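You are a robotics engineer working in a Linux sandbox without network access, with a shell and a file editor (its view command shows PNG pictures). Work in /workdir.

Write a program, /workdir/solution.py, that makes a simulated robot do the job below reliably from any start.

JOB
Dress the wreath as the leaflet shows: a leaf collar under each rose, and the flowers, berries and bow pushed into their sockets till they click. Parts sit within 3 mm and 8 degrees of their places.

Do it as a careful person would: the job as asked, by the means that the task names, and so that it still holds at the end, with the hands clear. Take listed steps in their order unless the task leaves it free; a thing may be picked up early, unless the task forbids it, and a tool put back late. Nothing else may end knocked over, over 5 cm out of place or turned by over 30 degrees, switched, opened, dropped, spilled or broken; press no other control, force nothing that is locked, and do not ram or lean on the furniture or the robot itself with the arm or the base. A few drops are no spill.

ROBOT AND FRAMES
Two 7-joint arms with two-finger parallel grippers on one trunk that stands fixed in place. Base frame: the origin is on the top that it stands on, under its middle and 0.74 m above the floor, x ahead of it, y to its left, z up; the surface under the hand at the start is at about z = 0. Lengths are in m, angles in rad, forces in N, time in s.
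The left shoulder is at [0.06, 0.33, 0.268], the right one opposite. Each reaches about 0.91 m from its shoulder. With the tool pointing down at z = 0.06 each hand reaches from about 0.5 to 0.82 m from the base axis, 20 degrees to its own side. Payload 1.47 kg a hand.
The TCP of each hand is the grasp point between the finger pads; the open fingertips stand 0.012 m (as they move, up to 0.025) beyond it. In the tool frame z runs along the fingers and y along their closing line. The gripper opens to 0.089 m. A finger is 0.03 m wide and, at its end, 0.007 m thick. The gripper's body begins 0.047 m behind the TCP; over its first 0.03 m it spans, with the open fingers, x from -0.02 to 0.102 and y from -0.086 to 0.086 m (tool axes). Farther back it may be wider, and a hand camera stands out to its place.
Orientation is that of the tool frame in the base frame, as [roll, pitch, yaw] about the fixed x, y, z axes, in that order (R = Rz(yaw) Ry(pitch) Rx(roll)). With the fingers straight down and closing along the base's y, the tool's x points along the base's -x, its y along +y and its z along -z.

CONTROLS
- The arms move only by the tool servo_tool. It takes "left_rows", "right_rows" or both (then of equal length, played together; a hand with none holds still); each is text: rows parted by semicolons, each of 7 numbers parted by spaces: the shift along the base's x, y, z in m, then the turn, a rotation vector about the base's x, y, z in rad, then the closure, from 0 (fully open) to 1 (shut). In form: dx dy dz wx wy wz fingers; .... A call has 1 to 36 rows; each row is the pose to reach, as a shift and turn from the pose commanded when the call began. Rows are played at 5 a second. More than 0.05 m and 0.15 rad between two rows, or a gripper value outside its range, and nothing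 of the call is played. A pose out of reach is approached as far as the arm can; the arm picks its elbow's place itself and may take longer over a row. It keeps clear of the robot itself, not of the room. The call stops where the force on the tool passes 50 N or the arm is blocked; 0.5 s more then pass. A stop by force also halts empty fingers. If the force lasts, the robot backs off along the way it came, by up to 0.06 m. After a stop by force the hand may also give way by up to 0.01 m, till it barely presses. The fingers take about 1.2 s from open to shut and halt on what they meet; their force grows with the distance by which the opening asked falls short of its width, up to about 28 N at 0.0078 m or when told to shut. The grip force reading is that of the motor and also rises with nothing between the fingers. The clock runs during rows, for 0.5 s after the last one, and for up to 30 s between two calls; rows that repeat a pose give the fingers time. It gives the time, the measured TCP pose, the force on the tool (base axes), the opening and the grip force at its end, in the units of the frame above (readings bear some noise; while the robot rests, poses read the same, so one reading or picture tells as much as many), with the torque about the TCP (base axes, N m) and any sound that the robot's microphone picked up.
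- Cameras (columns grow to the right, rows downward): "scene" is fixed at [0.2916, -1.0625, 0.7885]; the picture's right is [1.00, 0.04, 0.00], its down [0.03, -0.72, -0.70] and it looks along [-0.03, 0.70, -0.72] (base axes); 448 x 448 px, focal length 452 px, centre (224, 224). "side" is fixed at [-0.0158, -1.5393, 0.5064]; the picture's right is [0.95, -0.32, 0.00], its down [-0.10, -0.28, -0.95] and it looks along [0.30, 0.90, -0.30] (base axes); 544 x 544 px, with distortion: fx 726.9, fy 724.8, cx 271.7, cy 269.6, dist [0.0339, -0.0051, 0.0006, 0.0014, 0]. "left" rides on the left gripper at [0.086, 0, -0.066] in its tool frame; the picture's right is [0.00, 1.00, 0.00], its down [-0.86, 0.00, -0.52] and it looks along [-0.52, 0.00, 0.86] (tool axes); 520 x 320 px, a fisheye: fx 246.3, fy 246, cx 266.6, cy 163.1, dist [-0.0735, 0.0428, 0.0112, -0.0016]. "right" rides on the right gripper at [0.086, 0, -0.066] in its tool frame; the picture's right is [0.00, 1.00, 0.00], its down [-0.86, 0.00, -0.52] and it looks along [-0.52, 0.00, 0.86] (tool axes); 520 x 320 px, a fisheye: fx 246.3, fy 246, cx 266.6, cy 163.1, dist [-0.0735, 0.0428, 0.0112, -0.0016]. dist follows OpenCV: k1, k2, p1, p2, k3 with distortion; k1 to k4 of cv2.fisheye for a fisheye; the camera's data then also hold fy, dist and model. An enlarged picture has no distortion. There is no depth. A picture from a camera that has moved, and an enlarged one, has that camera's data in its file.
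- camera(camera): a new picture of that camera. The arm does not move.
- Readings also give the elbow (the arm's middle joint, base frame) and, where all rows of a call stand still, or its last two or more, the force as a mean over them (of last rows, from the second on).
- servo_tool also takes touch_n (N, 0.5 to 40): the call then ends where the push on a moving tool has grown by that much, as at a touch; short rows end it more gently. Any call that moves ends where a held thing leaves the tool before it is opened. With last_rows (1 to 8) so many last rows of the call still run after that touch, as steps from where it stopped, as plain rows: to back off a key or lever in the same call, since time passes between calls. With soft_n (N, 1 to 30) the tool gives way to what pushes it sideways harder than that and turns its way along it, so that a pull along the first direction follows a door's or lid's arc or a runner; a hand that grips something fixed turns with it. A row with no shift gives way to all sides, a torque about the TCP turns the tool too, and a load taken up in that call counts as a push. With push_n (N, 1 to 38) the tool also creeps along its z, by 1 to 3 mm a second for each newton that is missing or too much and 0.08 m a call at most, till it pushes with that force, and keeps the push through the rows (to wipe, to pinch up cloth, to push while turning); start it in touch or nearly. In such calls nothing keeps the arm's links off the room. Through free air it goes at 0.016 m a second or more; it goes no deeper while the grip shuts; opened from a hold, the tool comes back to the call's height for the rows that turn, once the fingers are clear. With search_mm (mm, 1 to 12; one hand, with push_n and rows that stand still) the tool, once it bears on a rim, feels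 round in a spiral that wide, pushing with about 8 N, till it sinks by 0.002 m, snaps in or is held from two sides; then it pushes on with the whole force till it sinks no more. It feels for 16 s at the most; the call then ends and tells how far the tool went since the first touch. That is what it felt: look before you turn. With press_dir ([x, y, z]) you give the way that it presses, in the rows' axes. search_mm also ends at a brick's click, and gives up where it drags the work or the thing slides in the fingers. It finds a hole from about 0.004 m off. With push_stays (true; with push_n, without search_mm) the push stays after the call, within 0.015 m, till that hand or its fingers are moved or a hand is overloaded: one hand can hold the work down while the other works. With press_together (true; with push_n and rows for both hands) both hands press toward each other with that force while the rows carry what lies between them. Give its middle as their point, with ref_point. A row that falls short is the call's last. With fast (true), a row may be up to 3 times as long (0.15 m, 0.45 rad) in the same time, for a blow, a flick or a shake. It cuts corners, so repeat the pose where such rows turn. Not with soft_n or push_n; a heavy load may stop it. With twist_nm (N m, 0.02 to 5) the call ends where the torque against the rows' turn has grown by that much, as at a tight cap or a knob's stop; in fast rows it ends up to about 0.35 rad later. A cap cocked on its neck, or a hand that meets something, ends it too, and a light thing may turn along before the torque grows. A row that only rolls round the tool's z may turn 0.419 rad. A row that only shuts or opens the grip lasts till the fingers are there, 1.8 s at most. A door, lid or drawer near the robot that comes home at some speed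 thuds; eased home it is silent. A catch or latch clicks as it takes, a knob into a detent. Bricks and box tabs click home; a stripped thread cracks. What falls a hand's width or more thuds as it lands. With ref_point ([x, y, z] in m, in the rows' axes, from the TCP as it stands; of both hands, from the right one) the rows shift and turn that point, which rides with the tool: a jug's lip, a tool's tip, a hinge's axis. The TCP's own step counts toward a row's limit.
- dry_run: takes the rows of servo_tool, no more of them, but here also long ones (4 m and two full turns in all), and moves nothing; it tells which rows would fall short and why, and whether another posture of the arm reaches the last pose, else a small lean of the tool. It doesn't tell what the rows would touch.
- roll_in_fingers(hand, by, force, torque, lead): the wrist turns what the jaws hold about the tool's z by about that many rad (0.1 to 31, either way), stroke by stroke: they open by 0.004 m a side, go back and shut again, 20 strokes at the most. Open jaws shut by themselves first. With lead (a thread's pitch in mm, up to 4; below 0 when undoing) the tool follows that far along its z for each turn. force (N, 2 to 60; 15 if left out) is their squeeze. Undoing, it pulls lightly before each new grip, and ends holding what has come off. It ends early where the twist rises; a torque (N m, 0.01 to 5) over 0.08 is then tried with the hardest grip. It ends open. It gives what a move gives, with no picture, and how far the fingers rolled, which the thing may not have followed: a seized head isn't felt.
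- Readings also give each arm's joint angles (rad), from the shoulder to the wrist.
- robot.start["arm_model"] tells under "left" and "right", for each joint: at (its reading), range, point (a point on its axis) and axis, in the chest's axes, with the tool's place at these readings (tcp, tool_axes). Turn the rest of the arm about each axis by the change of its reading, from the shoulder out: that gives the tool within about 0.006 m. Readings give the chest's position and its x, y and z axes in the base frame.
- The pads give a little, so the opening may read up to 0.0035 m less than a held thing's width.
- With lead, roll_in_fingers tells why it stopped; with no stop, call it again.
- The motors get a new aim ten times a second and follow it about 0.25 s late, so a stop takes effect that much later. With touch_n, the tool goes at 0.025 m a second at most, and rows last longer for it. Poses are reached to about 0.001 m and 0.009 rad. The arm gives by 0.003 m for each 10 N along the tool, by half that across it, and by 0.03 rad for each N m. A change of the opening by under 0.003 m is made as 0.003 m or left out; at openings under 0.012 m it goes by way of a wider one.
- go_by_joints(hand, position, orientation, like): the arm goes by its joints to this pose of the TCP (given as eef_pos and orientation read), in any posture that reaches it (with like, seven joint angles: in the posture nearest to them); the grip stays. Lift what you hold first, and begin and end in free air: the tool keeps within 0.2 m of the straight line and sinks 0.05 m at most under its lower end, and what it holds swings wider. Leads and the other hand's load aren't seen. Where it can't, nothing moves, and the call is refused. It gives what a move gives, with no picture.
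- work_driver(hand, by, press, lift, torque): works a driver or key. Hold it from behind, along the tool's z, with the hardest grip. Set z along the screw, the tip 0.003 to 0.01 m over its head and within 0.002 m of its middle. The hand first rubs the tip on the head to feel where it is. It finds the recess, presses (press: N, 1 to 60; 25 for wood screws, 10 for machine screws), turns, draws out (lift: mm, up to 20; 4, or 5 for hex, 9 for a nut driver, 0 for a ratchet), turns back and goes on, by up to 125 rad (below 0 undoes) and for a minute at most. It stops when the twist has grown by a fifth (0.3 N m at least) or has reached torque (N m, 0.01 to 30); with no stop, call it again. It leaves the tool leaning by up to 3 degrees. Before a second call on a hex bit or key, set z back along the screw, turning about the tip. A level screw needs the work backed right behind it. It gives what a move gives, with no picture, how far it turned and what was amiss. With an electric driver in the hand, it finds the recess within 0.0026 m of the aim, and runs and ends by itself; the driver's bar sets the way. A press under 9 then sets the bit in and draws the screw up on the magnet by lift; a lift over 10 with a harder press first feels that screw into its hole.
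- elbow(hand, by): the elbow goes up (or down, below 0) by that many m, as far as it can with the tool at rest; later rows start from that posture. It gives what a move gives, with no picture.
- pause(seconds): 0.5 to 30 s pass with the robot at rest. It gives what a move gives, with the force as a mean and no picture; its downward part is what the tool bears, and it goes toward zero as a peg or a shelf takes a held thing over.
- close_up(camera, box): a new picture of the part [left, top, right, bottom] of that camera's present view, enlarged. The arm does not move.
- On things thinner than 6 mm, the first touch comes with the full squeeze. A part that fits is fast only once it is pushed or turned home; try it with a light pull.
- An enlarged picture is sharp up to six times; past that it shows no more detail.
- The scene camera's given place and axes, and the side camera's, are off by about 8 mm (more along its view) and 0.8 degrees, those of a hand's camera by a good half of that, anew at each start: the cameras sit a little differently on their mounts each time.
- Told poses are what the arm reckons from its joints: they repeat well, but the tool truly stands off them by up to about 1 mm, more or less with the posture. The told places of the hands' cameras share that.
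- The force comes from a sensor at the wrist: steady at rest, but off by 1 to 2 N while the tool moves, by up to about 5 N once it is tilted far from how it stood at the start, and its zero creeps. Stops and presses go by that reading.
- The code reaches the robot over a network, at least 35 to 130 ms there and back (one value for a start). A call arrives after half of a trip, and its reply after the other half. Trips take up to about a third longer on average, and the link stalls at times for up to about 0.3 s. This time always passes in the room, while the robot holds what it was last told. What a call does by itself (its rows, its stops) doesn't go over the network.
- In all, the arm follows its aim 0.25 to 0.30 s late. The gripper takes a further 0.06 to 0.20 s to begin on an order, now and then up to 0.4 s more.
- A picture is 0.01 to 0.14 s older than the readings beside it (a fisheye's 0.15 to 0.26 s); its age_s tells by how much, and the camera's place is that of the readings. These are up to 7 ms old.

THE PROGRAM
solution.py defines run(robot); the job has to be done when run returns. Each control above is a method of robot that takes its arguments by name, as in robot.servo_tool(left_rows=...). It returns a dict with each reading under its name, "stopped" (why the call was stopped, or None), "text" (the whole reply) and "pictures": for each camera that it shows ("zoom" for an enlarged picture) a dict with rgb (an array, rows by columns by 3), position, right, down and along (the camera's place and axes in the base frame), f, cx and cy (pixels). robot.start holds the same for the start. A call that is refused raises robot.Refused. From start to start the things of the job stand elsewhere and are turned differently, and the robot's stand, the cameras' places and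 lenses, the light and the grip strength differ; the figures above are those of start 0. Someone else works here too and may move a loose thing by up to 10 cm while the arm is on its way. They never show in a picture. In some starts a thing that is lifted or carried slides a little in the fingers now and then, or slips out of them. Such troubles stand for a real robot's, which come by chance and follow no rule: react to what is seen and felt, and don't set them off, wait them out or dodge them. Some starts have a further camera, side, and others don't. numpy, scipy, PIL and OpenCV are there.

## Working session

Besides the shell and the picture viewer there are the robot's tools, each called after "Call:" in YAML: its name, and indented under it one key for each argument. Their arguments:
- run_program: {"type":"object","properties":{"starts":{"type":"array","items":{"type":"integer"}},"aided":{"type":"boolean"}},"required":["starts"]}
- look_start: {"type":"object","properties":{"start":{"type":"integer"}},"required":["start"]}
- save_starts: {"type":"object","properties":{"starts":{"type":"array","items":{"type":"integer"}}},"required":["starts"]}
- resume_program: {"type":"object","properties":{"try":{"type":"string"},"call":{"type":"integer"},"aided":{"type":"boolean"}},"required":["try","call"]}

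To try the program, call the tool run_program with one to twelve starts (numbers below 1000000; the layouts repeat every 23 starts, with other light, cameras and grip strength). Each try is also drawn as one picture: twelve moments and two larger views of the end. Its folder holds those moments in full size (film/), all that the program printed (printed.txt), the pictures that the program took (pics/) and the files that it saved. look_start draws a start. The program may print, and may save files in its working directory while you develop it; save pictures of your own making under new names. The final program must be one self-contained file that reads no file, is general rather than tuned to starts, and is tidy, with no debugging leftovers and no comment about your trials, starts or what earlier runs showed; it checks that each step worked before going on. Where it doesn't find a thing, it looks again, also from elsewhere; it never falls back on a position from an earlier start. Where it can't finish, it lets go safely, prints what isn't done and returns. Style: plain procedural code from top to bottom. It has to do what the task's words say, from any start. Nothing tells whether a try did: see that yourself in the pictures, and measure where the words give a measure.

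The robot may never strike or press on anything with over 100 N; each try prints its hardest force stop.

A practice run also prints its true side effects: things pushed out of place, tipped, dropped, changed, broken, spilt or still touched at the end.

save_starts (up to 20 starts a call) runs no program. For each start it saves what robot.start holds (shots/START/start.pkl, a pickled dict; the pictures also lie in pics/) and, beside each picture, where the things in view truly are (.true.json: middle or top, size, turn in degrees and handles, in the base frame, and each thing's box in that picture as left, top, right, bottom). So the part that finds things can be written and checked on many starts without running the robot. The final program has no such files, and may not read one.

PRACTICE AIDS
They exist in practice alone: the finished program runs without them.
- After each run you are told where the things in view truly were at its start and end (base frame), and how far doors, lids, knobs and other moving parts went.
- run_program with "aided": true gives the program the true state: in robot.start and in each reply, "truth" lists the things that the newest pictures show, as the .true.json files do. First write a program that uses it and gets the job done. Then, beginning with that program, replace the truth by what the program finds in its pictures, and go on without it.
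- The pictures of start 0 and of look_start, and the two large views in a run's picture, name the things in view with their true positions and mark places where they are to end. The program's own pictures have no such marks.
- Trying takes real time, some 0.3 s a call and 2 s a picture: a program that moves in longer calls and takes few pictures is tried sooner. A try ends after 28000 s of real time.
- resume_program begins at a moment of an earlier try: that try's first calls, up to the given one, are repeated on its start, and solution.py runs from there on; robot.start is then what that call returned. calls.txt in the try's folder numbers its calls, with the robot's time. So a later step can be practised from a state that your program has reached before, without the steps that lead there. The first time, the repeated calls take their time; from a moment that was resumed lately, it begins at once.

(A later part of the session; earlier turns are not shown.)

```bash
cd /workdir && sed -n 1,420p main.py
```

```text
"""Dresses the wreath as its leaflet shows.

The hand cameras are calibrated on the wreath's sockets. Each part is then found by its colour, its outline is
fitted in pictures from several sides, and it is picked up. Collars are slipped over their sockets. For the other
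parts the left camera first measures the stem in the right hand; then it is pushed into its socket till it clicks.
A part that lies the wrong way up is laid down, turned a good way, and picked up again.

A pose is a point and a matrix whose columns are the thing's axes. A part's z runs from its stem to its head.
"""
import heapq
import itertools

import cv2
import numpy as np
from scipy.optimize import least_squares
from scipy.spatial.distance import cdist
from scipy.spatial.transform import Rotation

UP = np.array([0.0, 0.0, 1.0])
MM = 0.001
OPEN = 0.0888
world = {}


# ---------------------------------------------------------------- geometry

def unit(v):
    return np.asarray(v, float) / np.linalg.norm(v)


def turn(v):
    return cv2.Rodrigues(np.asarray(v, float))[0]


def turn_between(a, b):
    return Rotation.from_matrix(b @ a.T).as_rotvec()


def heading(angle):
    return np.array([np.cos(angle), np.sin(angle), 0.0])


def bearing(v):
    return np.arctan2(v[1], v[0])


def circle(n):
    return np.arange(n) * 2 * np.pi / n


def apart(a, b):
    return np.linalg.norm((np.asarray(a) - b)[..., :2], axis=-1)


def swing(a, b):
    """The shortest rotation that takes direction a to direction b."""
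    axis = np.cross(a, b)
    if np.linalg.norm(axis) < 1e-9:
        return np.eye(3) if a @ b > 0 else turn(np.pi * unit(np.cross(a, [0.6, 0.8, 0.1])))
    return turn(unit(axis) * np.arctan2(np.linalg.norm(axis), a @ b))


def facing(angle, lean=0.0):
    """Tool axes with the camera's side toward the bearing and the fingers down, leaning toward that side."""
    return turn(UP * angle) @ np.diag([1.0, -1.0, -1.0]) @ turn([0, lean, 0])


def lean_of(axes):
    return np.arccos(np.clip(-axes[2, 2], -1, 1))


def lathe(*profile):
    """Points on a round body, from pairs of radius and height in millimetres."""
    return np.array([r * heading(a) + h * UP for r, h in profile for a in circle(20)]) * MM


def slab(*corners):
    """Points of a body that is symmetric in y, in millimetres."""
    return np.array([(x, side * y, z) for x, y, z in corners for side in (1, -1)]) * MM


def ribbons(angle, *line):
    return [("head", slab(p, q, np.add(p, (0, 0, 0.6))) @ turn(UP * a).T)
            for a in (angle, -angle) for p, q in zip(line, line[1:])]


# ---------------------------------------------------------------- the kit

# What the leaflet shows in each socket, going round from the teal patch.
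LAYOUT = ["bow", "mum", "purple", "berry", "pink", "mum", "cream",
          "berry", "cream", "mum", "pink", "berry", "purple", "mum"]
ROSES = ("cream", "pink", "purple")
STEPS = [("collar",), ROSES, ("bow", "berry", "mum")]

# The board with its fittings and the room's corner, from the table under the wreath's middle.
SOCKET_TOP, SEAT, BOARD_TOP = 0.046, 0.031, 0.009
SOCKETS = np.array([0.13 * heading(np.pi + a) + SOCKET_TOP * UP
                    for a in np.r_[0, np.linspace(0.5838, 2 * np.pi - 0.5838, 13)]])
HOLDERS = np.array([(140, 170), (-140, 170), (140, -170), (-140, -170), (135, -250), (135, -335), (135, -420),
                    (50, -245), (50, -330), (50, -415), (-35, -240), (-35, -320), (-35, -400), (-115, -310)]) * MM
BOARD = np.array([0.175, 0.46])
CORNER = np.array([0.40, 0.68, 0])

# Each part as convex pieces, from the tip of its stem. A collar's dark hole stands in for a stem.
STEM = [("stem", lathe((1.4, 0), (2.5, 2), (2.5, 15)))]
CALYX = [("stem", lathe((7.5, 15), (9.5, 20)))]
ROSE = STEM + CALYX + [("head", lathe((16, 20), (20.5, 25), (26.3, 35), (19, 42), (4, 46)))]
SHAPES = {
    "cream": ROSE, "pink": ROSE, "purple": ROSE,
    "mum": STEM + CALYX + [("head", lathe((17, 20), (20, 25), (16.5, 33), (13, 36), (4, 39)))],
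    "berry": STEM + [("stem", lathe((7.5, 15), (11.5, 20.5))),
                     ("head", lathe((15.5, 20.5), (18.4, 26), (14, 36), (3, 43)))],
    "collar": [("stem", lathe((6, 0))), ("head", lathe((12, 0), (12, 14)))]
    + [("head", slab((12, 4, 2), (21.5, 11.5, 3.5), (31.5, 7, 3.5), (39, 0, 3.5)) @ turn(UP * a).T)
       for a in circle(10)] + [("stem", lathe((6, 14)))],
    "bow": STEM + [("head", slab((-7.5, 7, 18), (7.5, 7, 18), (-7.5, 7, 36), (7.5, 7, 36)))]
    + ribbons(1.61, (5.5, 5, 28.5), (37.5, 15.5, 36.5), (44, 17, 33), (46.5, 17.5, 26), (44.5, 17, 20.5),
              (34.5, 14, 17), (5, 5, 27))
    + ribbons(0.5, (7.5, 3.5, 25), (26, 7, 18), (46, 9.5, 20.5)),
}
# The height of a part's middle, its width in the fingers, how far the fingertips may go past its middle,
# and the area of its outline.
MIDDLE = dict.fromkeys(ROSES, 0.034) | {"mum": 0.027, "berry": 0.027, "collar": 0.010, "bow": 0.031}
WIDTH = dict.fromkeys(ROSES, 0.049) | {"mum": 0.040, "berry": 0.039, "collar": 0.024, "bow": 0.018}
DEPTHS = dict.fromkeys(ROSES + ("mum", "berry"), (0.010, 0.007, 0.004)) | {"collar": (0.004,), "bow": (0.005,)}
ALIKE = {"pink": ("berry", "purple"), "purple": ("pink",), "berry": ("pink",), "mum": ("berry", "cream")}
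AREA = dict.fromkeys(ROSES, 15.5e-4) | {"mum": 8.7e-4, "berry": 8e-4, "collar": 24e-4, "bow": 15e-4}


def kit(points):
    """From the board's frame to the base frame."""
    return np.asarray(points) @ world["axes"].T + world["origin"]


def in_kit(points):
    return (np.asarray(points) - world["origin"]) @ world["axes"]


def floor(points, margin=0.002):
    return BOARD_TOP * (abs(in_kit(points)[..., :2]) < BOARD + margin).all(-1)


def corners(part):
    points = np.vstack([piece for _, piece in SHAPES[part["kind"]]])
    return (points - MIDDLE[part["kind"]] * UP) @ part["axes"].T + part["point"]


def seated(kind, socket):
    """The part as it is to sit; the bow's tails point outward."""
    point = kit(SOCKETS[socket] + (SEAT - SOCKET_TOP + MIDDLE[kind] - 0.001 * (kind == "collar")) * UP)
    return {"kind": kind, "point": point, "axes": world["axes"] @ turn(UP * bearing(SOCKETS[socket])), "socket": socket}


# ---------------------------------------------------------------- pictures

def call(name, **arguments):
    """Calls the robot, keeps its readings, and notes where a part leaves the fingers."""
    reply = getattr(world["robot"], name)(**arguments)
    world["now"].update(reply)
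    for hand, held in world["held"].items():
        if held and (f"({hand} hand): the held thing left" in reply["text"] or width_of(hand) < 0.001):
            print("   lost the", held["kind"], pose(hand)[0].round(3))
            world["held"][hand], world["fallen"] = None, (held["kind"], pose(hand)[0])
    return reply


def holds(hand):
    return world["held"][hand] is not None


def width_of(hand):
    return world["now"][hand + "_grip_width"]


def pose(hand):
    now = world["now"]
    axes = Rotation.from_euler("xyz", now[hand + "_orientation"]).as_matrix()
    return now[hand + "_eef_pos"] - world["offset"][hand], axes


def tints(rgb):
    """Green over red, blue over green and brightness, as logarithms and relative to the wooden board."""
    f = np.log(blur(rgb.astype(np.float32), 0.6) + 8)
    f = np.dstack([f[..., 1] - f[..., 0], f[..., 2] - f[..., 1], f.mean(2)])
    wood = f[(abs(f[..., 0] + 0.2) < 0.2) & (abs(f[..., 1] + 0.35) < 0.25) & (f[..., 2] > 4.2)]
    if len(wood) < 500:
        return f - np.float32([-0.19, -0.36, 5.0])
    return f - np.float32([np.percentile(wood[:, i], q) for i, q in enumerate((50, 35, 50))])


def camera(picture):
    cam = {"position": np.array(picture["position"]),
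           "axes": np.stack([picture["right"], picture["down"], picture["along"]], 1),
           "f": np.array([picture["f"], picture.get("fy", picture["f"])]),
           "centre": np.array([picture["cx"], picture["cy"]]) - 0.5, "tints": tints(picture["rgb"])}
    if picture.get("model") == "fisheye":
        cam["fisheye"] = [*picture["dist"][::-1], 1]
    return cam


def remounted(cam, mount):
    return cam | {"position": cam["position"] + cam["axes"] @ mount[:3], "axes": cam["axes"] @ turn(mount[3:6])}


def seen_from(cam, point, axes):
    return cam | {"position": (cam["position"] - point) @ axes, "axes": axes.T @ cam["axes"]}


def project(cam, points):
    c = (np.asarray(points) - cam["position"]) @ cam["axes"]
    if "fisheye" in cam:
        r = np.hypot(c[..., 0], c[..., 1]) + 1e-12
        angle = np.arctan2(r, c[..., 2])
        scale = angle * np.polyval(cam["fisheye"], angle ** 2) / r
    else:
        scale = 1 / np.maximum(c[..., 2], 1e-3)
    return c[..., :2] * scale[..., None] * cam["f"] + cam["centre"]


def snap(hand, point=None, radius=None):
    """A picture from a hand's camera: its whole view, or enlarged round a point."""
    call("pause", seconds=0.5)
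    if point is None:
        picture = call("camera", camera=hand)["pictures"][hand]
    else:
        lens, (tcp, axes) = world["lens"][hand], pose(hand)
        local, size = (point - tcp) @ axes, np.array(lens["tints"].shape[1::-1])
        half = min(radius / np.linalg.norm(local - lens["position"]) * lens["f"][0], size[1] / 2)
        middle = np.clip(project(lens, local), half, size - half)
        box = [int(round(v)) for v in (*(middle - half), *(middle + half))]
        picture = call("close_up", camera=hand, box=box)["pictures"]["zoom"]
    cam = remounted(camera(picture), world["mount"][hand])
    return cam | {"position": cam["position"] - world["offset"][hand]}


def plane(centre, half, res, axes=np.eye(3)):
    u, v = (np.arange(-int(h / res), int(h / res) + 1) * res for h in np.broadcast_to(half, 2))
    return centre + u[None, :, None] * axes[:, 0] + v[:, None, None] * axes[:, 1]


def patch(cam, points):
    """The tints at a grid of points; what the picture does not show comes out black."""
    uv = project(cam, points).astype(np.float32)
    return cv2.remap(cam["tints"], uv[..., 0], uv[..., 1], cv2.INTER_LINEAR, borderValue=(0.2, 0.5, -3))


def blur(image, sigma):
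    return cv2.GaussianBlur(image, (0, 0), sigma)


def ramp(x, width):
    return np.clip(0.5 + x / width, 0, 1)


def colours(tint, res):
    """How well each pixel matches each kind of part, a stem, and bare wood."""
    a, b, light = cv2.split(tint)
    lit = ramp(light + 1.9, 0.3)
    c = {"purple": ramp(b - 0.45, 0.15) * ramp(b + 1.35 * a, 0.2) * ramp(0.05 - a, 0.1),
         "pink": ramp(-a - 0.25, 0.1) * ramp(b + 0.25 * a - 0.17, 0.06) * ramp(-b - 1.35 * a, 0.2),
         "berry": ramp(-a - 0.6, 0.2) * ramp(0.17 - 0.25 * a - b, 0.06) * ramp(b + 0.25, 0.2),
         "mum": ramp(0.25 * light - b - 0.3, 0.12) * ramp(0.05 - a, 0.1),
         "bow": ramp(a - 0.27, 0.15) * ramp(b + 0.15 * a, 0.1) * lit,
         "collar": ramp(a - 0.17, 0.1) * ramp(0.1 - 0.3 * a - b, 0.1) * lit,
         "stem": ramp(a - 0.1, 0.1) * ramp(0.35 - b, 0.1) * ramp(-0.5 - light, 0.3) * ramp(0.75 - a, 0.1)}
    plain = ramp(light + 1.5, 0.3) * np.clip(1 - sum(c.values()), 0, 1)

    beige = plain * ramp(0.17 - a + 0.2 * light, 0.06)

    def above_surroundings(x):
        x = np.uint8(np.clip(128 + 400 * x * beige, 0, 255))
        return (np.float32(x) - cv2.medianBlur(x, min(int(0.055 / res), 100) * 2 + 1)) / 400

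    # Cream is only a little paler than wood, so its petals' edges count too. What is merely greyer is left open.
    box = np.ones((int(0.0035 / res) * 2 + 1,) * 2, np.uint8)
    pale, grey = above_surroundings(a + 0.1 * b - 0.2 * light), above_surroundings(0.7 * a + b - 0.36 * light)
    smooth = blur(light * beige, 0.0015 / res) / (blur(beige, 0.0015 / res) + 1e-6)
    petals = cv2.erode(blur(abs(light - smooth) * beige, 0.0015 / res), box)
    c["cream"] = beige * ramp(pale + 3 * np.minimum(petals, 0.03) - 0.065, 0.05)
    c["grey"] = beige * ramp(grey - 0.05, 0.05)

    # A stem in shadow shows no green, but it is thin and dark.
    thin = ramp(cv2.morphologyEx(light, cv2.MORPH_BLACKHAT, box) - 0.45, 0.3)
    thin *= ramp(a + 0.1, 0.1) * ramp(-1 - light, 0.3)
    c["stem"] = np.maximum(c["stem"], 0.7 * thin)
    c["ground"] = plain * (1 - thin)
    return c


def allow_for_wreath(c, tint, cam, grid):
    """Corrects the colours at a grid of points for the wreath's own green and teal, and for the parts fitted to it."""
    rays = grid - cam["position"]
    slopes = rays[..., :2] / np.minimum(rays[..., 2:], -1e-6)

    def meets(point, radius):
        offset = cam["position"][:2] + slopes * (point[2] - cam["position"][2]) - point[:2]
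        return offset[..., 0] ** 2 + offset[..., 1] ** 2 < radius ** 2

    top, foot = kit(SEAT * UP), kit(BOARD_TOP * UP)
    ring = (meets(top, 0.165) | meets(foot, 0.162)) & ~(meets(top, 0.093) & meets(foot, 0.097))
    teal = sum(meets(kit([x, 0, SEAT]), 0.021) for x in (-0.116, -0.13, -0.144)) > 0
    green = np.maximum(c["stem"], c["collar"])
    c["collar"] = c["collar"] * np.where(ring, ramp(tint[..., 0] - world["moss"] - 0.15, 0.1), 1)
    c["ground"] = np.where(ring, np.maximum(c["ground"], green), c["ground"])
    c["stem"] = np.where(ring, c["ground"], c["stem"])
    c["bow"] = c["bow"] * ~teal
    for part in world["done"]:
        if part["kind"] == "collar":
            c["collar"] = np.where(meets(part["point"] - 0.006 * UP, 0.04), c["ground"] / 2, c["collar"])
        else:
            covered = sum(meets(part["point"] + z * UP, WIDTH[part["kind"]] / 2 + 0.004) for z in (-0.012, 0.002)) > 0
            for kind in (part["kind"], *ALIKE.get(part["kind"], ())):
                c[kind] = c[kind] * ~covered


# ---------------------------------------------------------------- fitting a part's outline

def view(cam, kind, point, res, is_held=False):
    """A small pinhole view of the point, with the evidence for and against a part's head and its stem."""
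    axes = swing(cam["axes"][:, 2], unit(point - cam["position"])) @ cam["axes"]
    grid = plane(point, {"bow": 0.07, "collar": 0.06}.get(kind, 0.05), res, axes)
    tint = patch(cam, grid)
    c = colours(tint, res)
    if not is_held:
        allow_for_wreath(c, tint, cam, grid)
    head, stem, ground = c[kind], c["stem"] * (1 - c[kind]), np.maximum(c["ground"] - c[kind], 0)
    if kind == "cream":
        ground *= 1 - c["grey"]
    for_head, for_stem = head - ground - 0.5 * stem, 3 * (stem - ground - head)
    if kind == "collar":
        hole = cv2.morphologyEx(tint[..., 2], cv2.MORPH_BLACKHAT, np.ones((int(0.009 / res) * 2 + 1,) * 2))
        for_head, for_stem = head - ground, 1 + 4 * np.clip(hole - 0.3, -0.3, 0.5)
    return {"position": cam["position"], "axes": axes, "f": np.linalg.norm(point - cam["position"]) / res,
            "centre": np.array(head.shape) // 2, "tints": tint, "head": for_head * res ** 2,
            "stem": for_stem * res ** 2, "is_held": is_held}


def match(kind, views, point, axes):
    """How well the part at this pose fills its outline in the views: about 1 for a good match."""
    names, pieces = zip(*SHAPES[kind])
    points = corners({"kind": kind, "point": point, "axes": axes})
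    cuts = np.cumsum([len(piece) for piece in pieces])[:-1]
    total = 0
    for v in views:
        outlines = list(zip(names, np.split(np.rint(project(v, points) * 16).astype(np.int32), cuts)))
        if (v["position"] - point) @ axes[:, 2] < 0:
            outlines.reverse()
        labels = np.zeros(v["head"].shape, np.uint8)
        for name, outline in outlines:
            cv2.fillConvexPoly(labels, cv2.convexHull(outline), 1 if name == "head" else 2, shift=4)
        total += v["head"][labels == 1].sum() + v["stem"][labels == 2].sum()
    sunk = 0 if views[0]["is_held"] else (floor(points, -0.003) - points[:, 2]).max()
    return total / len(views) / AREA[kind] - 50 * max(0, sunk - 0.003)


def climb(kind, views, point, axes, step, least, freedoms=6):
    """Improves a pose by ever smaller shifts, and turns about the part's middle and about its tip."""
    best = match(kind, views, point, axes)
    while step >= least:
        before = best
        for move in np.eye(6)[:freedoms]:
            for pivot in (0, MIDDLE[kind]) if move[3:5].any() else (0,):
                for d in (step * move, -step * move):
                    turned = axes @ turn(d[3:] / 0.025)
                    shifted = point + d[:3] + pivot * (turned[:, 2] - axes[:, 2])
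                    score = match(kind, views, shifted, turned)
                    if score > best:
                        best, point, axes = score, shifted, turned
                        break
        if best == before:
            step /= 2
    return best, point, axes


def fit(kind, cams, point):
    """The pose of a part near the point, whichever way it lies."""
    tilts = (0.3, 0.6) if kind == "collar" else (0.5, 0.95, 1.45, 1.9, 2.4)
    leans = [np.eye(3), turn([np.pi, 0, 0])] + [turn(heading(a) * tilt) for tilt in tilts for a in circle(10)]
    spins = {"bow": circle(12), "collar": circle(3) / 10}.get(kind, [0])
    freedoms, views = 5 + (len(spins) > 1), [view(cam, kind, point, MM) for cam in cams]
    starts = [lean @ turn(UP * spin) for lean in leans for spin in spins]
    fits = [(match(kind, views, point, axes), point, axes) for axes in starts]
    for keep, step, least, free in ((52, 0.004, 0.004, 3), (6, 0.004, 0.001, freedoms)):
        fits = [climb(kind, views, p, axes, step, least, free) for _, p, axes in sorted(fits, key=lambda f: -f[0])[:keep]]
    _, point, axes = max(fits, key=lambda f: f[0])
    views = [view(cam, kind, point, 0.5 * MM) for cam in cams]
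    score, point, axes = climb(kind, views, point, axes, 0.001, 0.0001, freedoms)
    return {"kind": kind, "point": point, "axes": axes, "score": score}


def spot(cams, centre, half):
    """The places near the centre where the pictures agree on a loose part's colour, on the table or the wreath."""
    res, heads, found = 0.0015, ROSES + ("mum", "berry", "bow"), []
    levels = [(0.034, heads, False), (0.012, ("collar",), False)]
    if apart(centre, world["origin"]) < 0.17 + np.max(half):
        levels += [(0.06, heads, True), (0.04, ("collar",), True)]
    for height, kinds, is_on_wreath in levels:
        is_wide = is_on_wreath and np.max(half) > 0.2
        grid = plane(np.r_[(world["origin"] if is_wide else centre)[:2], height], 0.22 if is_wide else half, res)
        inner = (abs(apart(grid, world["origin"]) - 0.13) < 0.05) | (not is_on_wreath)
        maps = []
        for cam in cams:
            rays, tint = cam["position"] - grid, patch(cam, grid)
            steep = ramp(rays[..., 2] / np.linalg.norm(rays, axis=2) - 0.6, 0.15).astype(np.float32)
            c = colours(tint, res)
            allow_for_wreath(c, tint, cam, grid)
            maps.append({name: np.float32(m * steep) for name, m in c.items()})
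        for kind in kinds:
            sigma = (0.3 if kind in ("bow", "collar") else 0.2) * np.sqrt(AREA[kind]) / res
            known = sum(np.maximum(m[kind], m["ground"]) for m in maps)
            vote = blur(sum(m[kind] for m in maps), sigma) / (blur(known, sigma) + 0.5)
            least = 0.47 if kind in ("cream", "collar") else 0.3
            peaks = (vote == cv2.dilate(vote, np.ones((25, 25), np.uint8))) & (vote > least) & inner
            peaks[[0, -1]] = peaks[:, [0, -1]] = False
            found += [{"kind": kind, "point": p, "axes": np.eye(3), "score": v} for p, v in zip(grid[peaks], vote[peaks])]
    found = sorted(filter(is_loose, found), key=lambda part: -part["score"])
    return [part for i, part in enumerate(found)
            if all(other["kind"] != part["kind"] or apart(other["point"], part["point"]) > 0.025 for other in found[:i])]
```

```bash
cd /workdir && sed -n 420,900p main.py
```

```text
def is_loose(part):
    """False for what is printed on the leaflet, belongs to the robot, or lies in the wreath or a part fitted to it."""
    point, (foot, axes) = part["point"], world["leaflet"]
    across, behind = (point - foot) @ axes[:, 0], (point - foot) @ np.cross(UP, axes[:, 0])
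    if behind > 0 and abs(across) < 0.21 + 0.6 * behind:
        return False
    if min(apart(point, shoulder(hand)) for hand in OTHER) < 0.085:
        return False
    if abs(apart(point, world["origin"]) - 0.129) < 0.026 and point[2] < SEAT + 0.005:
        return False
    return all(np.linalg.norm(point - done["point"]) > (0.008 if done["kind"] == "collar" else 0.025)
               for done in world["done"])


# ---------------------------------------------------------------- the arms and the room round them

OTHER = {"left": "right", "right": "left"}
BALL = 0.057
CRUISE = 0.085
STRIDES = np.array([0.9, 0.9, 0.9, 1.2, 1.2, 1.2, 3.2])


def shoulder(hand):
    return np.add(world["arms"][hand]["point"][0], world["now"]["chest position"])


def chain(hand, joints):
    """The tool's pose, and each joint's axis and pivot, at these joint angles."""
    arm = world["arms"][hand]
    rotation, shift, spindles, pivots = np.eye(3), np.array(world["now"]["chest position"]), [], []
    for axis, point, angle in zip(np.array(arm["axis"]), np.array(arm["point"]), joints - arm["at"]):
        spindles.append(rotation @ axis)
        pivots.append(rotation @ point + shift)
        rotation = rotation @ turn(axis * angle)
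        shift = pivots[-1] - rotation @ point
    return rotation @ arm["tcp"] + shift, rotation @ np.transpose(arm["tool_axes"]), np.array(spindles), np.array(pivots)


def posture(hand, point, axes):
    """Joint angles for a pose with the elbow upright, or None if it is out of reach."""
    outward = bearing(point - 0.3 * axes[:, 2] - shoulder(hand))
    roll, sense = outward - bearing((swing(axes[:, 2], -UP) @ axes)[:, 0]), world["arms"][hand]["axis"][0][2]
    joints = np.array([outward * sense, 0, 0, 1.9, 0, 1.0, roll * sense])
    for _ in range(40):
        tcp, tool, spindles, pivots = chain(hand, joints)
        error = np.r_[point - tcp, 0.3 * turn_between(tool, axes)]
        if np.linalg.norm(error) < 2e-4:
            joints[6] = (joints[6] + np.pi) % (2 * np.pi) - np.pi
            low, high = np.transpose(world["arms"][hand]["range"])
            return joints if (joints > low + 0.1).all() and (joints < high - 0.1).all() and joints[3] > 0.6 else None
        jacobian = np.vstack([np.cross(spindles, tcp - pivots).T, 0.3 * spindles.T]) * [1, 1, 0, 1, 1, 1, 1]
        step = jacobian.T @ np.linalg.solve(jacobian @ jacobian.T + 1e-4 * np.eye(6), error)
        joints += step * min(1, 0.5 / abs(step).max())
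    return None


def balls(hand, joints):
    """The middles of balls that cover the arm: 2 for its shoulder, 15 for its links, then its hand."""
    tcp, tool, spindles, pivots = chain(hand, joints)
    forearm = spindles[4] * ((pivots[4] - pivots[3]) @ spindles[4])
    return np.array([pivots[i] + side * spindles[i] for i in (1, 3, 5) for side in (0.045, -0.045)]
                    + [pivots[1] + t * (pivots[2] - pivots[1]) for t in (0.3, 0.55, 0.8)]
                    + [pivots[4] - t * forearm for t in (0.2, 0.4, 0.6, 0.8, 1)]
                    + [tcp - back * tool[:, 2] for back in (0.33, 0.27, 0.21, 0.15, 0.09)]
                    + [tcp + tool @ p for p in ((0, 0.035, -0.03), (0, -0.035, -0.03), (0.06, 0, -0.08))]
                    + [tcp + 0.02 * tool[:, 2]])


def from_walls(points):
    corner, axes = world["corner"]
    return ((corner - points) @ axes)[..., :2].min()


def clearance(hand, joints, others):
    """The arm's room to spare from the table, the walls, the leaflet and the balls of the other arm."""
    middles = balls(hand, joints)
    links = middles[2:17]
    return min(from_walls(links), links[:, 2].min() - 0.07, cdist(links, world["leaflet points"]).min() - 0.01,
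               cdist(middles[2:], others).min() - BALL - 0.015) - BALL


def parking(hand):
    if hand == "right":
        return shoulder(hand) + [0.12, -0.36, 0.05], facing(-0.6)
    return shoulder(hand) + [0.48, -0.09, 0.27], facing(-0.2, 0.3)


def is_in_reach(hand, point, axes, others=None):
    """Whether the arm can take the pose beside the other arm's balls, or else with that arm parked."""
    joints = posture(hand, point, axes)
    return joints is not None and clearance(hand, joints, world["parked"][OTHER[hand]] if others is None else others) > 0


def fingertip(opening):
    """How far the fingertips stand beyond the TCP."""
    return 0.012 + 0.055 * (np.sqrt(1 - (0.6448 - (OPEN - opening) / 0.11) ** 2) - 0.7644)


def hand_boxes(opening, tip):
    """The half of the hand on the tool's +y side, as lowest and highest corners: finger, links, body, camera."""
    y = opening / 2
    return np.array([[(-0.015, y, tip - 0.012), (0.015, y + 0.007, tip)],
                     [(-0.015, y, tip - 0.045), (0.015, y + 0.015, tip - 0.012)],
                     [(-0.018, y, tip - 0.06), (0.018, y + 0.028, tip - 0.045)],
                     [(-0.018, 0, -0.11), (0.018, min(y + 0.05, 0.086), tip - 0.06)],
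                     [(-0.035, 0, -0.17), (0.035, 0.055, -0.047)],
                     [(-0.058, 0, -0.26), (0.045, 0.045, -0.078)],
                     [(0.03, 0, -0.13), (0.108, 0.02, -0.047)]])


def box_corners(boxes, point, axes):
    picks = [(i, j, k, side) for i in (0, 1) for j in (0, 1) for k in (0, 1) for side in (1, -1)]
    local = np.stack([boxes[:, [i, j, k], [0, 1, 2]] * [1, side, 1] for i, j, k, side in picks], 1)
    return local @ axes.T + point


def room(boxes, point, axes, cloud):
    """The hand's least distance from the table, the walls and a cloud of points."""
    ends = box_corners(boxes, point, axes)
    least = min((ends[..., 2].min(1) - floor(ends).max(1)).min(), from_walls(ends))
    local = (cloud - point) @ axes
    local[:, 1] = abs(local[:, 1])
    gaps = np.maximum(boxes[:, None, 0] - local, local - boxes[:, None, 1])
    return min(least, (np.linalg.norm(np.maximum(gaps, 0), axis=2) + np.minimum(gaps.max(2), 0)).min(initial=1))


def filled(part):
    """Points all over a part, about 5 mm apart."""
    kind, points = part["kind"], []
    for _, piece in SHAPES[kind]:
        points += [(t * piece[:, None] + (1 - t) * piece).reshape(-1, 3) for t in (0, 0.25, 0.5)]
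    points = np.vstack(points)
    points = points[np.unique(np.rint(points / 0.005), axis=0, return_index=True)[1]]
    return (points - MIDDLE[kind] * UP) @ part["axes"].T + part["point"]


def obstacles(point, parts):
    """Points on all that stands near the point."""
    ring = [r * heading(a) + SEAT * UP for r in np.linspace(0.1, 0.156, 8) for a in circle(120)]
    pegs = [lathe((5, 20), (5, 33)) + 0.093 * heading(a + np.pi / 4) for a in circle(4)]
    sockets = [lathe((6, 0), (6, -7)) + socket for socket in SOCKETS]
    holders = [lathe((4, 25), (8.5, 25), (8.5, 17)) + np.r_[holder, 0] for holder in HOLDERS]
    others = [filled(part) for part in parts + world["done"] if apart(part["point"], point) < 0.18]
    cloud = np.vstack([kit(np.vstack(ring + pegs + sockets + holders)), *others])
    return np.vstack([cloud[apart(cloud, point) < 0.15], world["tall"]])


def put_leaflet(x, y, yaw, spare):
    """Notes where the leaflet's easel and the walls stand, and keeps the arms that much farther from the easel."""
    foot = kit([x, y, 0])
    axes = world["axes"] @ turn(UP * (yaw - np.pi / 2)) @ turn([np.pi / 3, 0, 0])
    sheet = plane(foot + 0.15 * axes[:, 1] + spare * axes[:, 2], (0.215 + 3 * spare, 0.155), 0.014, axes)
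    sides = [sheet[:, [0, -1]].reshape(-1, 3) * [1, 1, t] for t in np.arange(0, 1, 0.1)]
    column = lathe((68, 8), *((62, height) for height in range(20, 270, 15)))
    world["leaflet"], world["leaflet points"] = (foot, axes), np.vstack([sheet.reshape(-1, 3), *sides])
    world["tall"] = np.vstack([world["leaflet points"]] + [column + shoulder(hand) * [1, 1, 0] for hand in OTHER])
    world["corner"] = kit(CORNER), world["axes"]


# ---------------------------------------------------------------- moving

def is_at(hand, point, axes, tolerance):
    tcp, tool = pose(hand)
    return np.linalg.norm(tcp - point) < tolerance and np.linalg.norm(turn_between(tool, axes)) < 3 * tolerance + 0.008


def aim(hand):
    """The pose last commanded. The tool lands a little off it by chance, so moves are reckoned from it."""
    return world["aim"][hand] if is_at(hand, *world["aim"][hand], 0.002) else pose(hand)


def rows_text(hand, poses):
    tcp, tool = aim(hand)
    rows = [(*(point - tcp), *turn_between(tool, axes), 1 - world["opening"][hand] / OPEN) for point, axes in poses]
    return ";".join(" ".join("%.5f" % v for v in row) for row in rows)


def follow(hand, point, axes, step=0.025, rest=0, **how):
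    """Moves the tool a short way in a straight line. Returns the robot's reply."""
    tcp, tool = aim(hand)
    spin = turn_between(tool, axes)
    n = min(int(max(np.linalg.norm(point - tcp) / step, np.linalg.norm(spin) / 0.1)) + 1, 36 - rest)
    path = [(tcp + (point - tcp) * t, turn(spin * t) @ tool) for t in np.arange(1, n + 1) / n]
    reply = call("servo_tool", **{hand + "_rows": rows_text(hand, path + path[-1:] * rest)}, **how)
    way = unit(point - tcp + 1e-9)
    world["aim"][hand] = tcp + way * ((pose(hand)[0] - tcp) @ way) if reply["stopped"] else point, axes
    return reply


def shift(hand, by, **how):
    tcp, tool = aim(hand)
    return follow(hand, tcp + by, tool, **how)


def grip(hand, opening):
    world["opening"][hand] = opening
    shift(hand, np.zeros(3), rest=1)
    return width_of(hand)


def open_wide(hand):
    """Takes the empty fingers out of their camera's view."""
    if world["opening"][hand] != OPEN:
        world["opening"][hand] = OPEN
        follow(hand, *raised(hand, *aim(hand)), rest=2)


def joints_of(hand):
    return np.array(world["now"][hand + "_joint angles"])


def outline(hand):
    """Boxes round the hand and what it holds."""
    boxes, held = hand_boxes(max(width_of(hand), world["opening"][hand]), 0.025), world["held"][hand]
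    if held is None:
        return boxes
    low, high = corners(held).min(0), corners(held).max(0)
    return np.vstack([boxes, [[(low[0], 0, low[2]), (high[0], max(high[1], -low[1]), high[2])]]])


def raised(hand, point, axes, lift=0.0):
    """The pose straight above in which the hand passes over all the parts, and that much higher."""
    lowest = box_corners(outline(hand), point, axes)[..., 2].min()
    return point + UP * (max(0, CRUISE + 0.005 - lowest) + lift), axes


def route(hand, poses, others):
    """Postures that lead from above the tool to above the first pose, clear of everything. None if there are none."""
    boxes, start = outline(hand), joints_of(hand)

    def spare(joints):
        tcp, tool, _, _ = chain(hand, joints)
        return min(box_corners(boxes, tcp, tool)[..., 2].min() - CRUISE + 0.01, clearance(hand, joints, others),
                   room(boxes, tcp, tool, world["tall"]) - 0.008)

    def over(end, lift):
        point, axes = raised(hand, *end, lift)
        inward = unit((shoulder(hand) - point) * [1, 1, 0]) * (apart(point, shoulder(hand)) > 0.45)
        return posture(hand, point + 0.5 * lift * inward, axes)

    goal = over(poses[0], 0)
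    if goal is None or spare(goal) < -0.006 or not all(is_in_reach(hand, *p, others) for p in poses):
        return None
    least = min(0, spare(start) - 0.002, spare(goal) - 0.001)
    hub = posture(hand, shoulder(hand) * [1, 0.6, 0] + [0.36, 0, 0.25], facing(0))
    for lift in (0.05, 0.11, 0.2):
        first, last = over(pose(hand), lift), over(poses[0], lift)
        for stops in ([], [last], [first], [first, last], [hub], [first, hub, last]):
            way = [start] + stops + [goal]
            if all(stop is not None for stop in stops) and all(
                    spare(joints) > least for a, b in zip(way, way[1:])
                    for joints in np.linspace(a, b, int(np.max(abs(b - a) / STRIDES) * 8) + 2)[1:]):
                return way
    return None


def travel(hand, point, axes, then=()):
    """Takes the tool to the pose, if that and the poses to follow are in reach. The other arm makes way."""
    other, load, poses = OTHER[hand], world["held"][hand], [(point, axes), *then]
    if not is_at(hand, *raised(hand, *aim(hand)), 0.006):
        follow(hand, *raised(hand, *aim(hand)))
    if load and not holds(hand):
        return False
    way = route(hand, poses, balls(other, joints_of(other)))
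    if way is None and not is_at(other, *parking(other), 0.02) and route(hand, poses, world["parked"][other]):
        if go(other, route(other, [parking(other)], balls(hand, joints_of(hand))), *parking(other)):
            way = route(hand, poses, balls(other, joints_of(other)))
    if not go(hand, way, *raised(hand, point, axes)) or (load and not holds(hand)):
        return False
    drop = raised(hand, point, axes)[0][2] - point[2]
    if drop > 0 or then:
        if "every row is in reach" not in call("dry_run", **{hand + "_rows": rows_text(hand, poses)})["text"]:
            return False
    if drop > 0.02:
        follow(hand, point, axes, step=0.005, rest=1, touch_n=6)
    elif not is_at(hand, point, axes, 0.002):
        follow(hand, point, axes, step=0.015, rest=1)
    return is_at(hand, point, axes, 0.004) and world["held"][hand] is load


def go(hand, way, point, axes):
    """Goes by the joints through the postures, in short strides, and ends at the pose."""
    if way is None:
        return False
    stops = [joints for a, b in zip(way, way[1:]) for joints in np.linspace(a, b, int(np.max(abs(b - a) / STRIDES)) + 2)[1:]]
    for joints in stops:
        tcp, tool = (point, axes) if joints is stops[-1] else chain(hand, joints)[:2]
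        try:
            reply = call("go_by_joints", hand=hand, position=(tcp + world["offset"][hand]).tolist(),
                         orientation=Rotation.from_matrix(tool).as_euler("xyz").tolist(), like=joints.tolist())
        except world["robot"].Refused as e:
            print("   refused", hand, tcp.round(3), joints.round(2), e)
            return False
        world["aim"][hand] = tcp, tool
        if reply["stopped"]:
            return False
    return True


def choices(hand, options, boxes, cloud, least):
    """Of options (cost, point, axes), those that are clear and that the arm can reach and back out of, the best first.

    Tight room and a stretched arm add to the cost.
    """
    tool = pose(hand)[1]
    queue = [(cost + 0.01 * (3 - np.sum(tool * axes)), i, "room") for i, (cost, _, axes) in enumerate(options)]
    heapq.heapify(queue)
    while queue:
        cost, i, to_check = heapq.heappop(queue)
        _, point, axes = options[i]
        if to_check == "room":
            space = room(boxes, point, axes, cloud)
            if space >= least:
                heapq.heappush(queue, (cost + 100 * max(0, 0.008 - space), i, "reach"))
        elif to_check == "reach":
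            if is_in_reach(hand, point, axes) and is_in_reach(hand, backed_off(point, axes), axes):
                elbow = posture(hand, backed_off(point, axes), axes)[3]
                heapq.heappush(queue, (cost + 0.3 * max(0, 1.5 - elbow), i, "nothing"))
        else:
            yield point, axes


# ---------------------------------------------------------------- finding the wreath, the leaflet and the parts

def find_wreath(cams):
    """The rough place of the green ring."""
    grid = plane(np.array([0.4, -0.1, SEAT]), 0.65, 0.005)
    green = 0
    for cam in cams:
        a, b, light = cv2.split(patch(cam, grid))
        green = np.maximum(green, np.float32((a > 0.12) & (b < 0.1) & (light < -0.2) & (light > -2)))
    r = np.linalg.norm(plane(np.zeros(3), 0.16, 0.005), axis=2)
    ring, hole = np.float32((r > 0.10) & (r < 0.15)), np.float32(r < 0.08)
    _, _, _, (i, j) = cv2.minMaxLoc(cv2.filter2D(green, -1, ring / ring.sum() - hole / hole.sum()))
    return grid[j, i] * [1, 1, 0]


def socket_map(cam, centre, half, res):
    """How much each place at the sockets' height looks like a socket's light rim and dark hole."""
    r = np.linalg.norm(plane(np.zeros(3), 0.008, res), axis=2)
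    rim = blur(np.float32((r > 0.003) & (r < 0.0058)) - 0.5 * np.float32(r < 0.0028), 0.0006 / res)
    grid, edge = plane(centre, half + 0.008, res), len(r) // 2
    tint = patch(cam, grid)
    score = cv2.matchTemplate(np.exp(tint[..., 2] + tint[..., 0] / 3), rim, cv2.TM_CCOEFF_NORMED)
    return score, grid[edge:-edge, edge:-edge], tint[edge:-edge, edge:-edge]


def place_sockets(cams, rough):
    """The wreath's place and turn, from the pattern of its sockets and the teal patch."""
    scores, grids, tint = zip(*(socket_map(cam, rough + SOCKET_TOP * UP, 0.19, MM) for cam in cams))
    score = blur(sum(np.maximum(score, 0) ** 4 for score in scores), 1.5)
    teal = blur(np.max([colours(t, MM)["bow"] for t in tint], 0), 8)
    n, best = len(score) // 2, (-1, None, None)
    for yaw in circle(240):
        spots = np.rint(SOCKETS @ turn(UP * yaw).T / MM).astype(int) + n
        windows = [np.s_[j - 50:j + 51, i - 50:i + 51] for i, j, _ in spots]
        _, top, _, (i, j) = cv2.minMaxLoc(sum(score[w] for w in windows) * (1 + teal[windows[0]]))
        if top > best[0]:
            best = top, grids[0][n - 50 + j, n - 50 + i] * [1, 1, 0], yaw
    return np.r_[best[1], best[2]]


def find_socket(cam, point, half):
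    """Where the picture shows a socket near the point, at the point's height. None if it shows none."""
    res = 0.0004
    score, grid, _ = socket_map(cam, point, half, res)
    _, top, _, (i, j) = cv2.minMaxLoc(score)
    if top < 0.6 or not (0 < i < len(score) - 1 and 0 < j < len(score) - 1):
        return None
    fraction = [(a - c) / (2 * (a - 2 * b + c) - 1e-9) for a, b, c in (score[j, i - 1:i + 2], score[j - 1:j + 2, i])]
    return grid[j, i] + res * np.r_[fraction, 0]


def solve_mount(cams, rough):
    """The camera's offset on its mount and the wreath's place and turn that explain the sockets in all pictures."""
    def sockets(x):
        return SOCKETS @ turn(UP * x[9]).T + x[6:9]

    def errors(x):
        shown = [project(remounted(cam, x), sockets(x)) for cam in cams]
        return np.r_[np.ravel([shown[n][k] - uv for n, k, uv in seen]), 75 * x[:3], 40 * x[3:6], 300 * x[8]]

    x = np.r_[np.zeros(6), place_sockets(cams, rough)]
    for half in (0.016, 0.005, 0.006, 0.003):
        mounted = [remounted(cam, x) for cam in cams]
        if half == 0.006:
            x[6:] = place_sockets(mounted, x[6:9])
        seen = [(n, k, find_socket(cam, point, half)) for n, cam in enumerate(mounted) for k, point in enumerate(sockets(x))]
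        seen = [(n, k, project(mounted[n], point)) for n, k, point in seen if point is not None]
        if len(seen) < 8 * len(cams):
            return None
        x = least_squares(errors, x, loss="soft_l1", f_scale=0.5).x
    print("   calibrated", len(cams), len(seen), errors(x)[:-7].std().round(2), (x[6:] * 1000).round(1))
    return x if np.median(abs(errors(x))) < 0.5 else None


def calibrate(hand):
    """Looks at the wreath with the hand turned several ways. Returns what solve_mount finds, or None."""
    middle = world["origin"] + SOCKET_TOP * UP
    outward, cams = bearing(middle - shoulder(hand)), []
    for spin, lean, height in ((2.1, 0, 0.2), (0, 0, 0.2), (-2.1, 0, 0.2), (0, 0.44, 0.18)):
        if travel(hand, middle + height * UP, facing(outward + spin, lean)):
            cams.append(snap(hand, middle, 0.18))
    x = solve_mount(cams, world["origin"]) if len(cams) >= 3 else None
    if x is not None:
        between = 0.13 * np.array([unit((a + b) * [1, 1, 0]) for a, b in zip(SOCKETS[1:], SOCKETS[2:])]) + SEAT * UP
        moss = np.vstack([patch(remounted(cam, x), [between @ turn(UP * x[9]).T + x[6:9]])[0] for cam in cams])
        world["moss"] = np.median(moss[moss[:, 2] > -2.5, 0])
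    return x


def find_leaflet():
    """Finds the leaflet by its six printed rings, which are dark round a light middle."""
    cams = []
    for side in (1, -1):
        if travel("right", kit([0, 0.2 * side, 0.27]), world["axes"] @ facing(np.pi - 0.5 * side, -0.44)):
            cams.append(snap("right"))
    return fit_leaflet(cams)


def fit_leaflet(cams):
    rings = np.array([(u + r * 1.1 * np.cos(a), v + r * 0.95 * np.sin(a), 0) for r in (0.039, 0.022)
                      for u in (-0.135, 0, 0.135) for v in (0.068, 0.192) for a in circle(12)])
    places = plane(np.array([0.23, 0, 0]), (0.05, 0.12), 0.004).reshape(-1, 3)
    best = (0.15 * len(cams), None)
    for yaw in np.arange(-0.21, 0.22, 0.03):
        points = kit(places[:, None] + rings @ (turn(UP * (yaw - np.pi / 2)) @ turn([np.pi / 3, 0, 0])).T)
        light = [np.clip(patch(cam, points)[..., 2], -1.5, 0).reshape(len(places), 2, -1).mean(2) for cam in cams]
        contrast = sum((pair[:, 1] - pair[:, 0] for pair in light), np.zeros(len(places)))
        if contrast.max() > best[0]:
            best = contrast.max(), (*places[contrast.argmax(), :2], yaw)
    print("   leaflet", round(best[0], 2), np.round(best[1], 3))
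    return best[1]


def set_up():
    """Finds the wreath and the leaflet, and brings both arms' cameras and poses into one frame."""
    cams, solved = [camera(picture) for picture in world["now"]["pictures"].values()], {}
    for _ in range(4):
        world["origin"] = find_wreath(cams)
        put_leaflet(0.21, 0, 0, 0.025)
        for hand in ("left", "right"):
            x = solved[hand] if hand in solved else calibrate(hand)
            if x is not None:
                solved[hand], world["origin"], world["axes"] = x, x[6:9], turn(UP * x[9])
                put_leaflet(0.21, 0, 0, 0.025)
        if len(solved) == 2:
            for hand, x in solved.items():
                world["mount"][hand], world["offset"][hand] = x[:6], x[6:9] - world["origin"]
            leaflet = find_leaflet()
            if leaflet:
                put_leaflet(*leaflet, 0.004)
            return True
        cams = [camera(call("camera", camera=name)["pictures"][name]) for name in ("scene", "left", "right")]
    return False


def views_of(hand, point, out, up, radius, first=0.0):
    """Pictures of the point from three sides, as far apart as the arm can get."""
    open_wide(hand)
    boxes, lens, options = hand_boxes(OPEN, 0.012), world["lens"][hand]["position"], []
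    for angle in first + circle(12):
        for farther, spin in ((1, 0), (1, 0.6), (1, -0.6), (1.5, 0)):
            axes = facing(angle + spin)
            tcp = point + farther * out * heading(angle) + up * UP - axes @ lens
            if room(boxes, tcp, axes, world["tall"]) > 0.02 and is_in_reach(hand, tcp, axes):
                options.append((heading(angle), posture(hand, tcp, axes)[6], tcp, axes))
                break
    wrist, cams = joints_of(hand)[6], []
    while len(options) + len(cams) >= 3 and len(cams) < 3:
        taken = [unit((cam["position"] - point) * [1, 1, 0]) for cam in cams]
        trios = itertools.combinations(options, 3 - len(cams))
        trio = max(trios, key=lambda trio: spread(taken + [o[0] for o in trio]) - 0.01 * min(abs(o[1] - wrist) for o in trio))
        ends = (min(trio, key=lambda o: o[1]), max(trio, key=lambda o: o[1]))
        chosen = min(ends, key=lambda o: abs(o[1] - wrist))
        options = [o for o in options if o is not chosen]
        if travel(hand, *chosen[2:]):
            cams.append(snap(hand, point, radius) if radius else snap(hand))
            wrist = chosen[1]
    return cams
```

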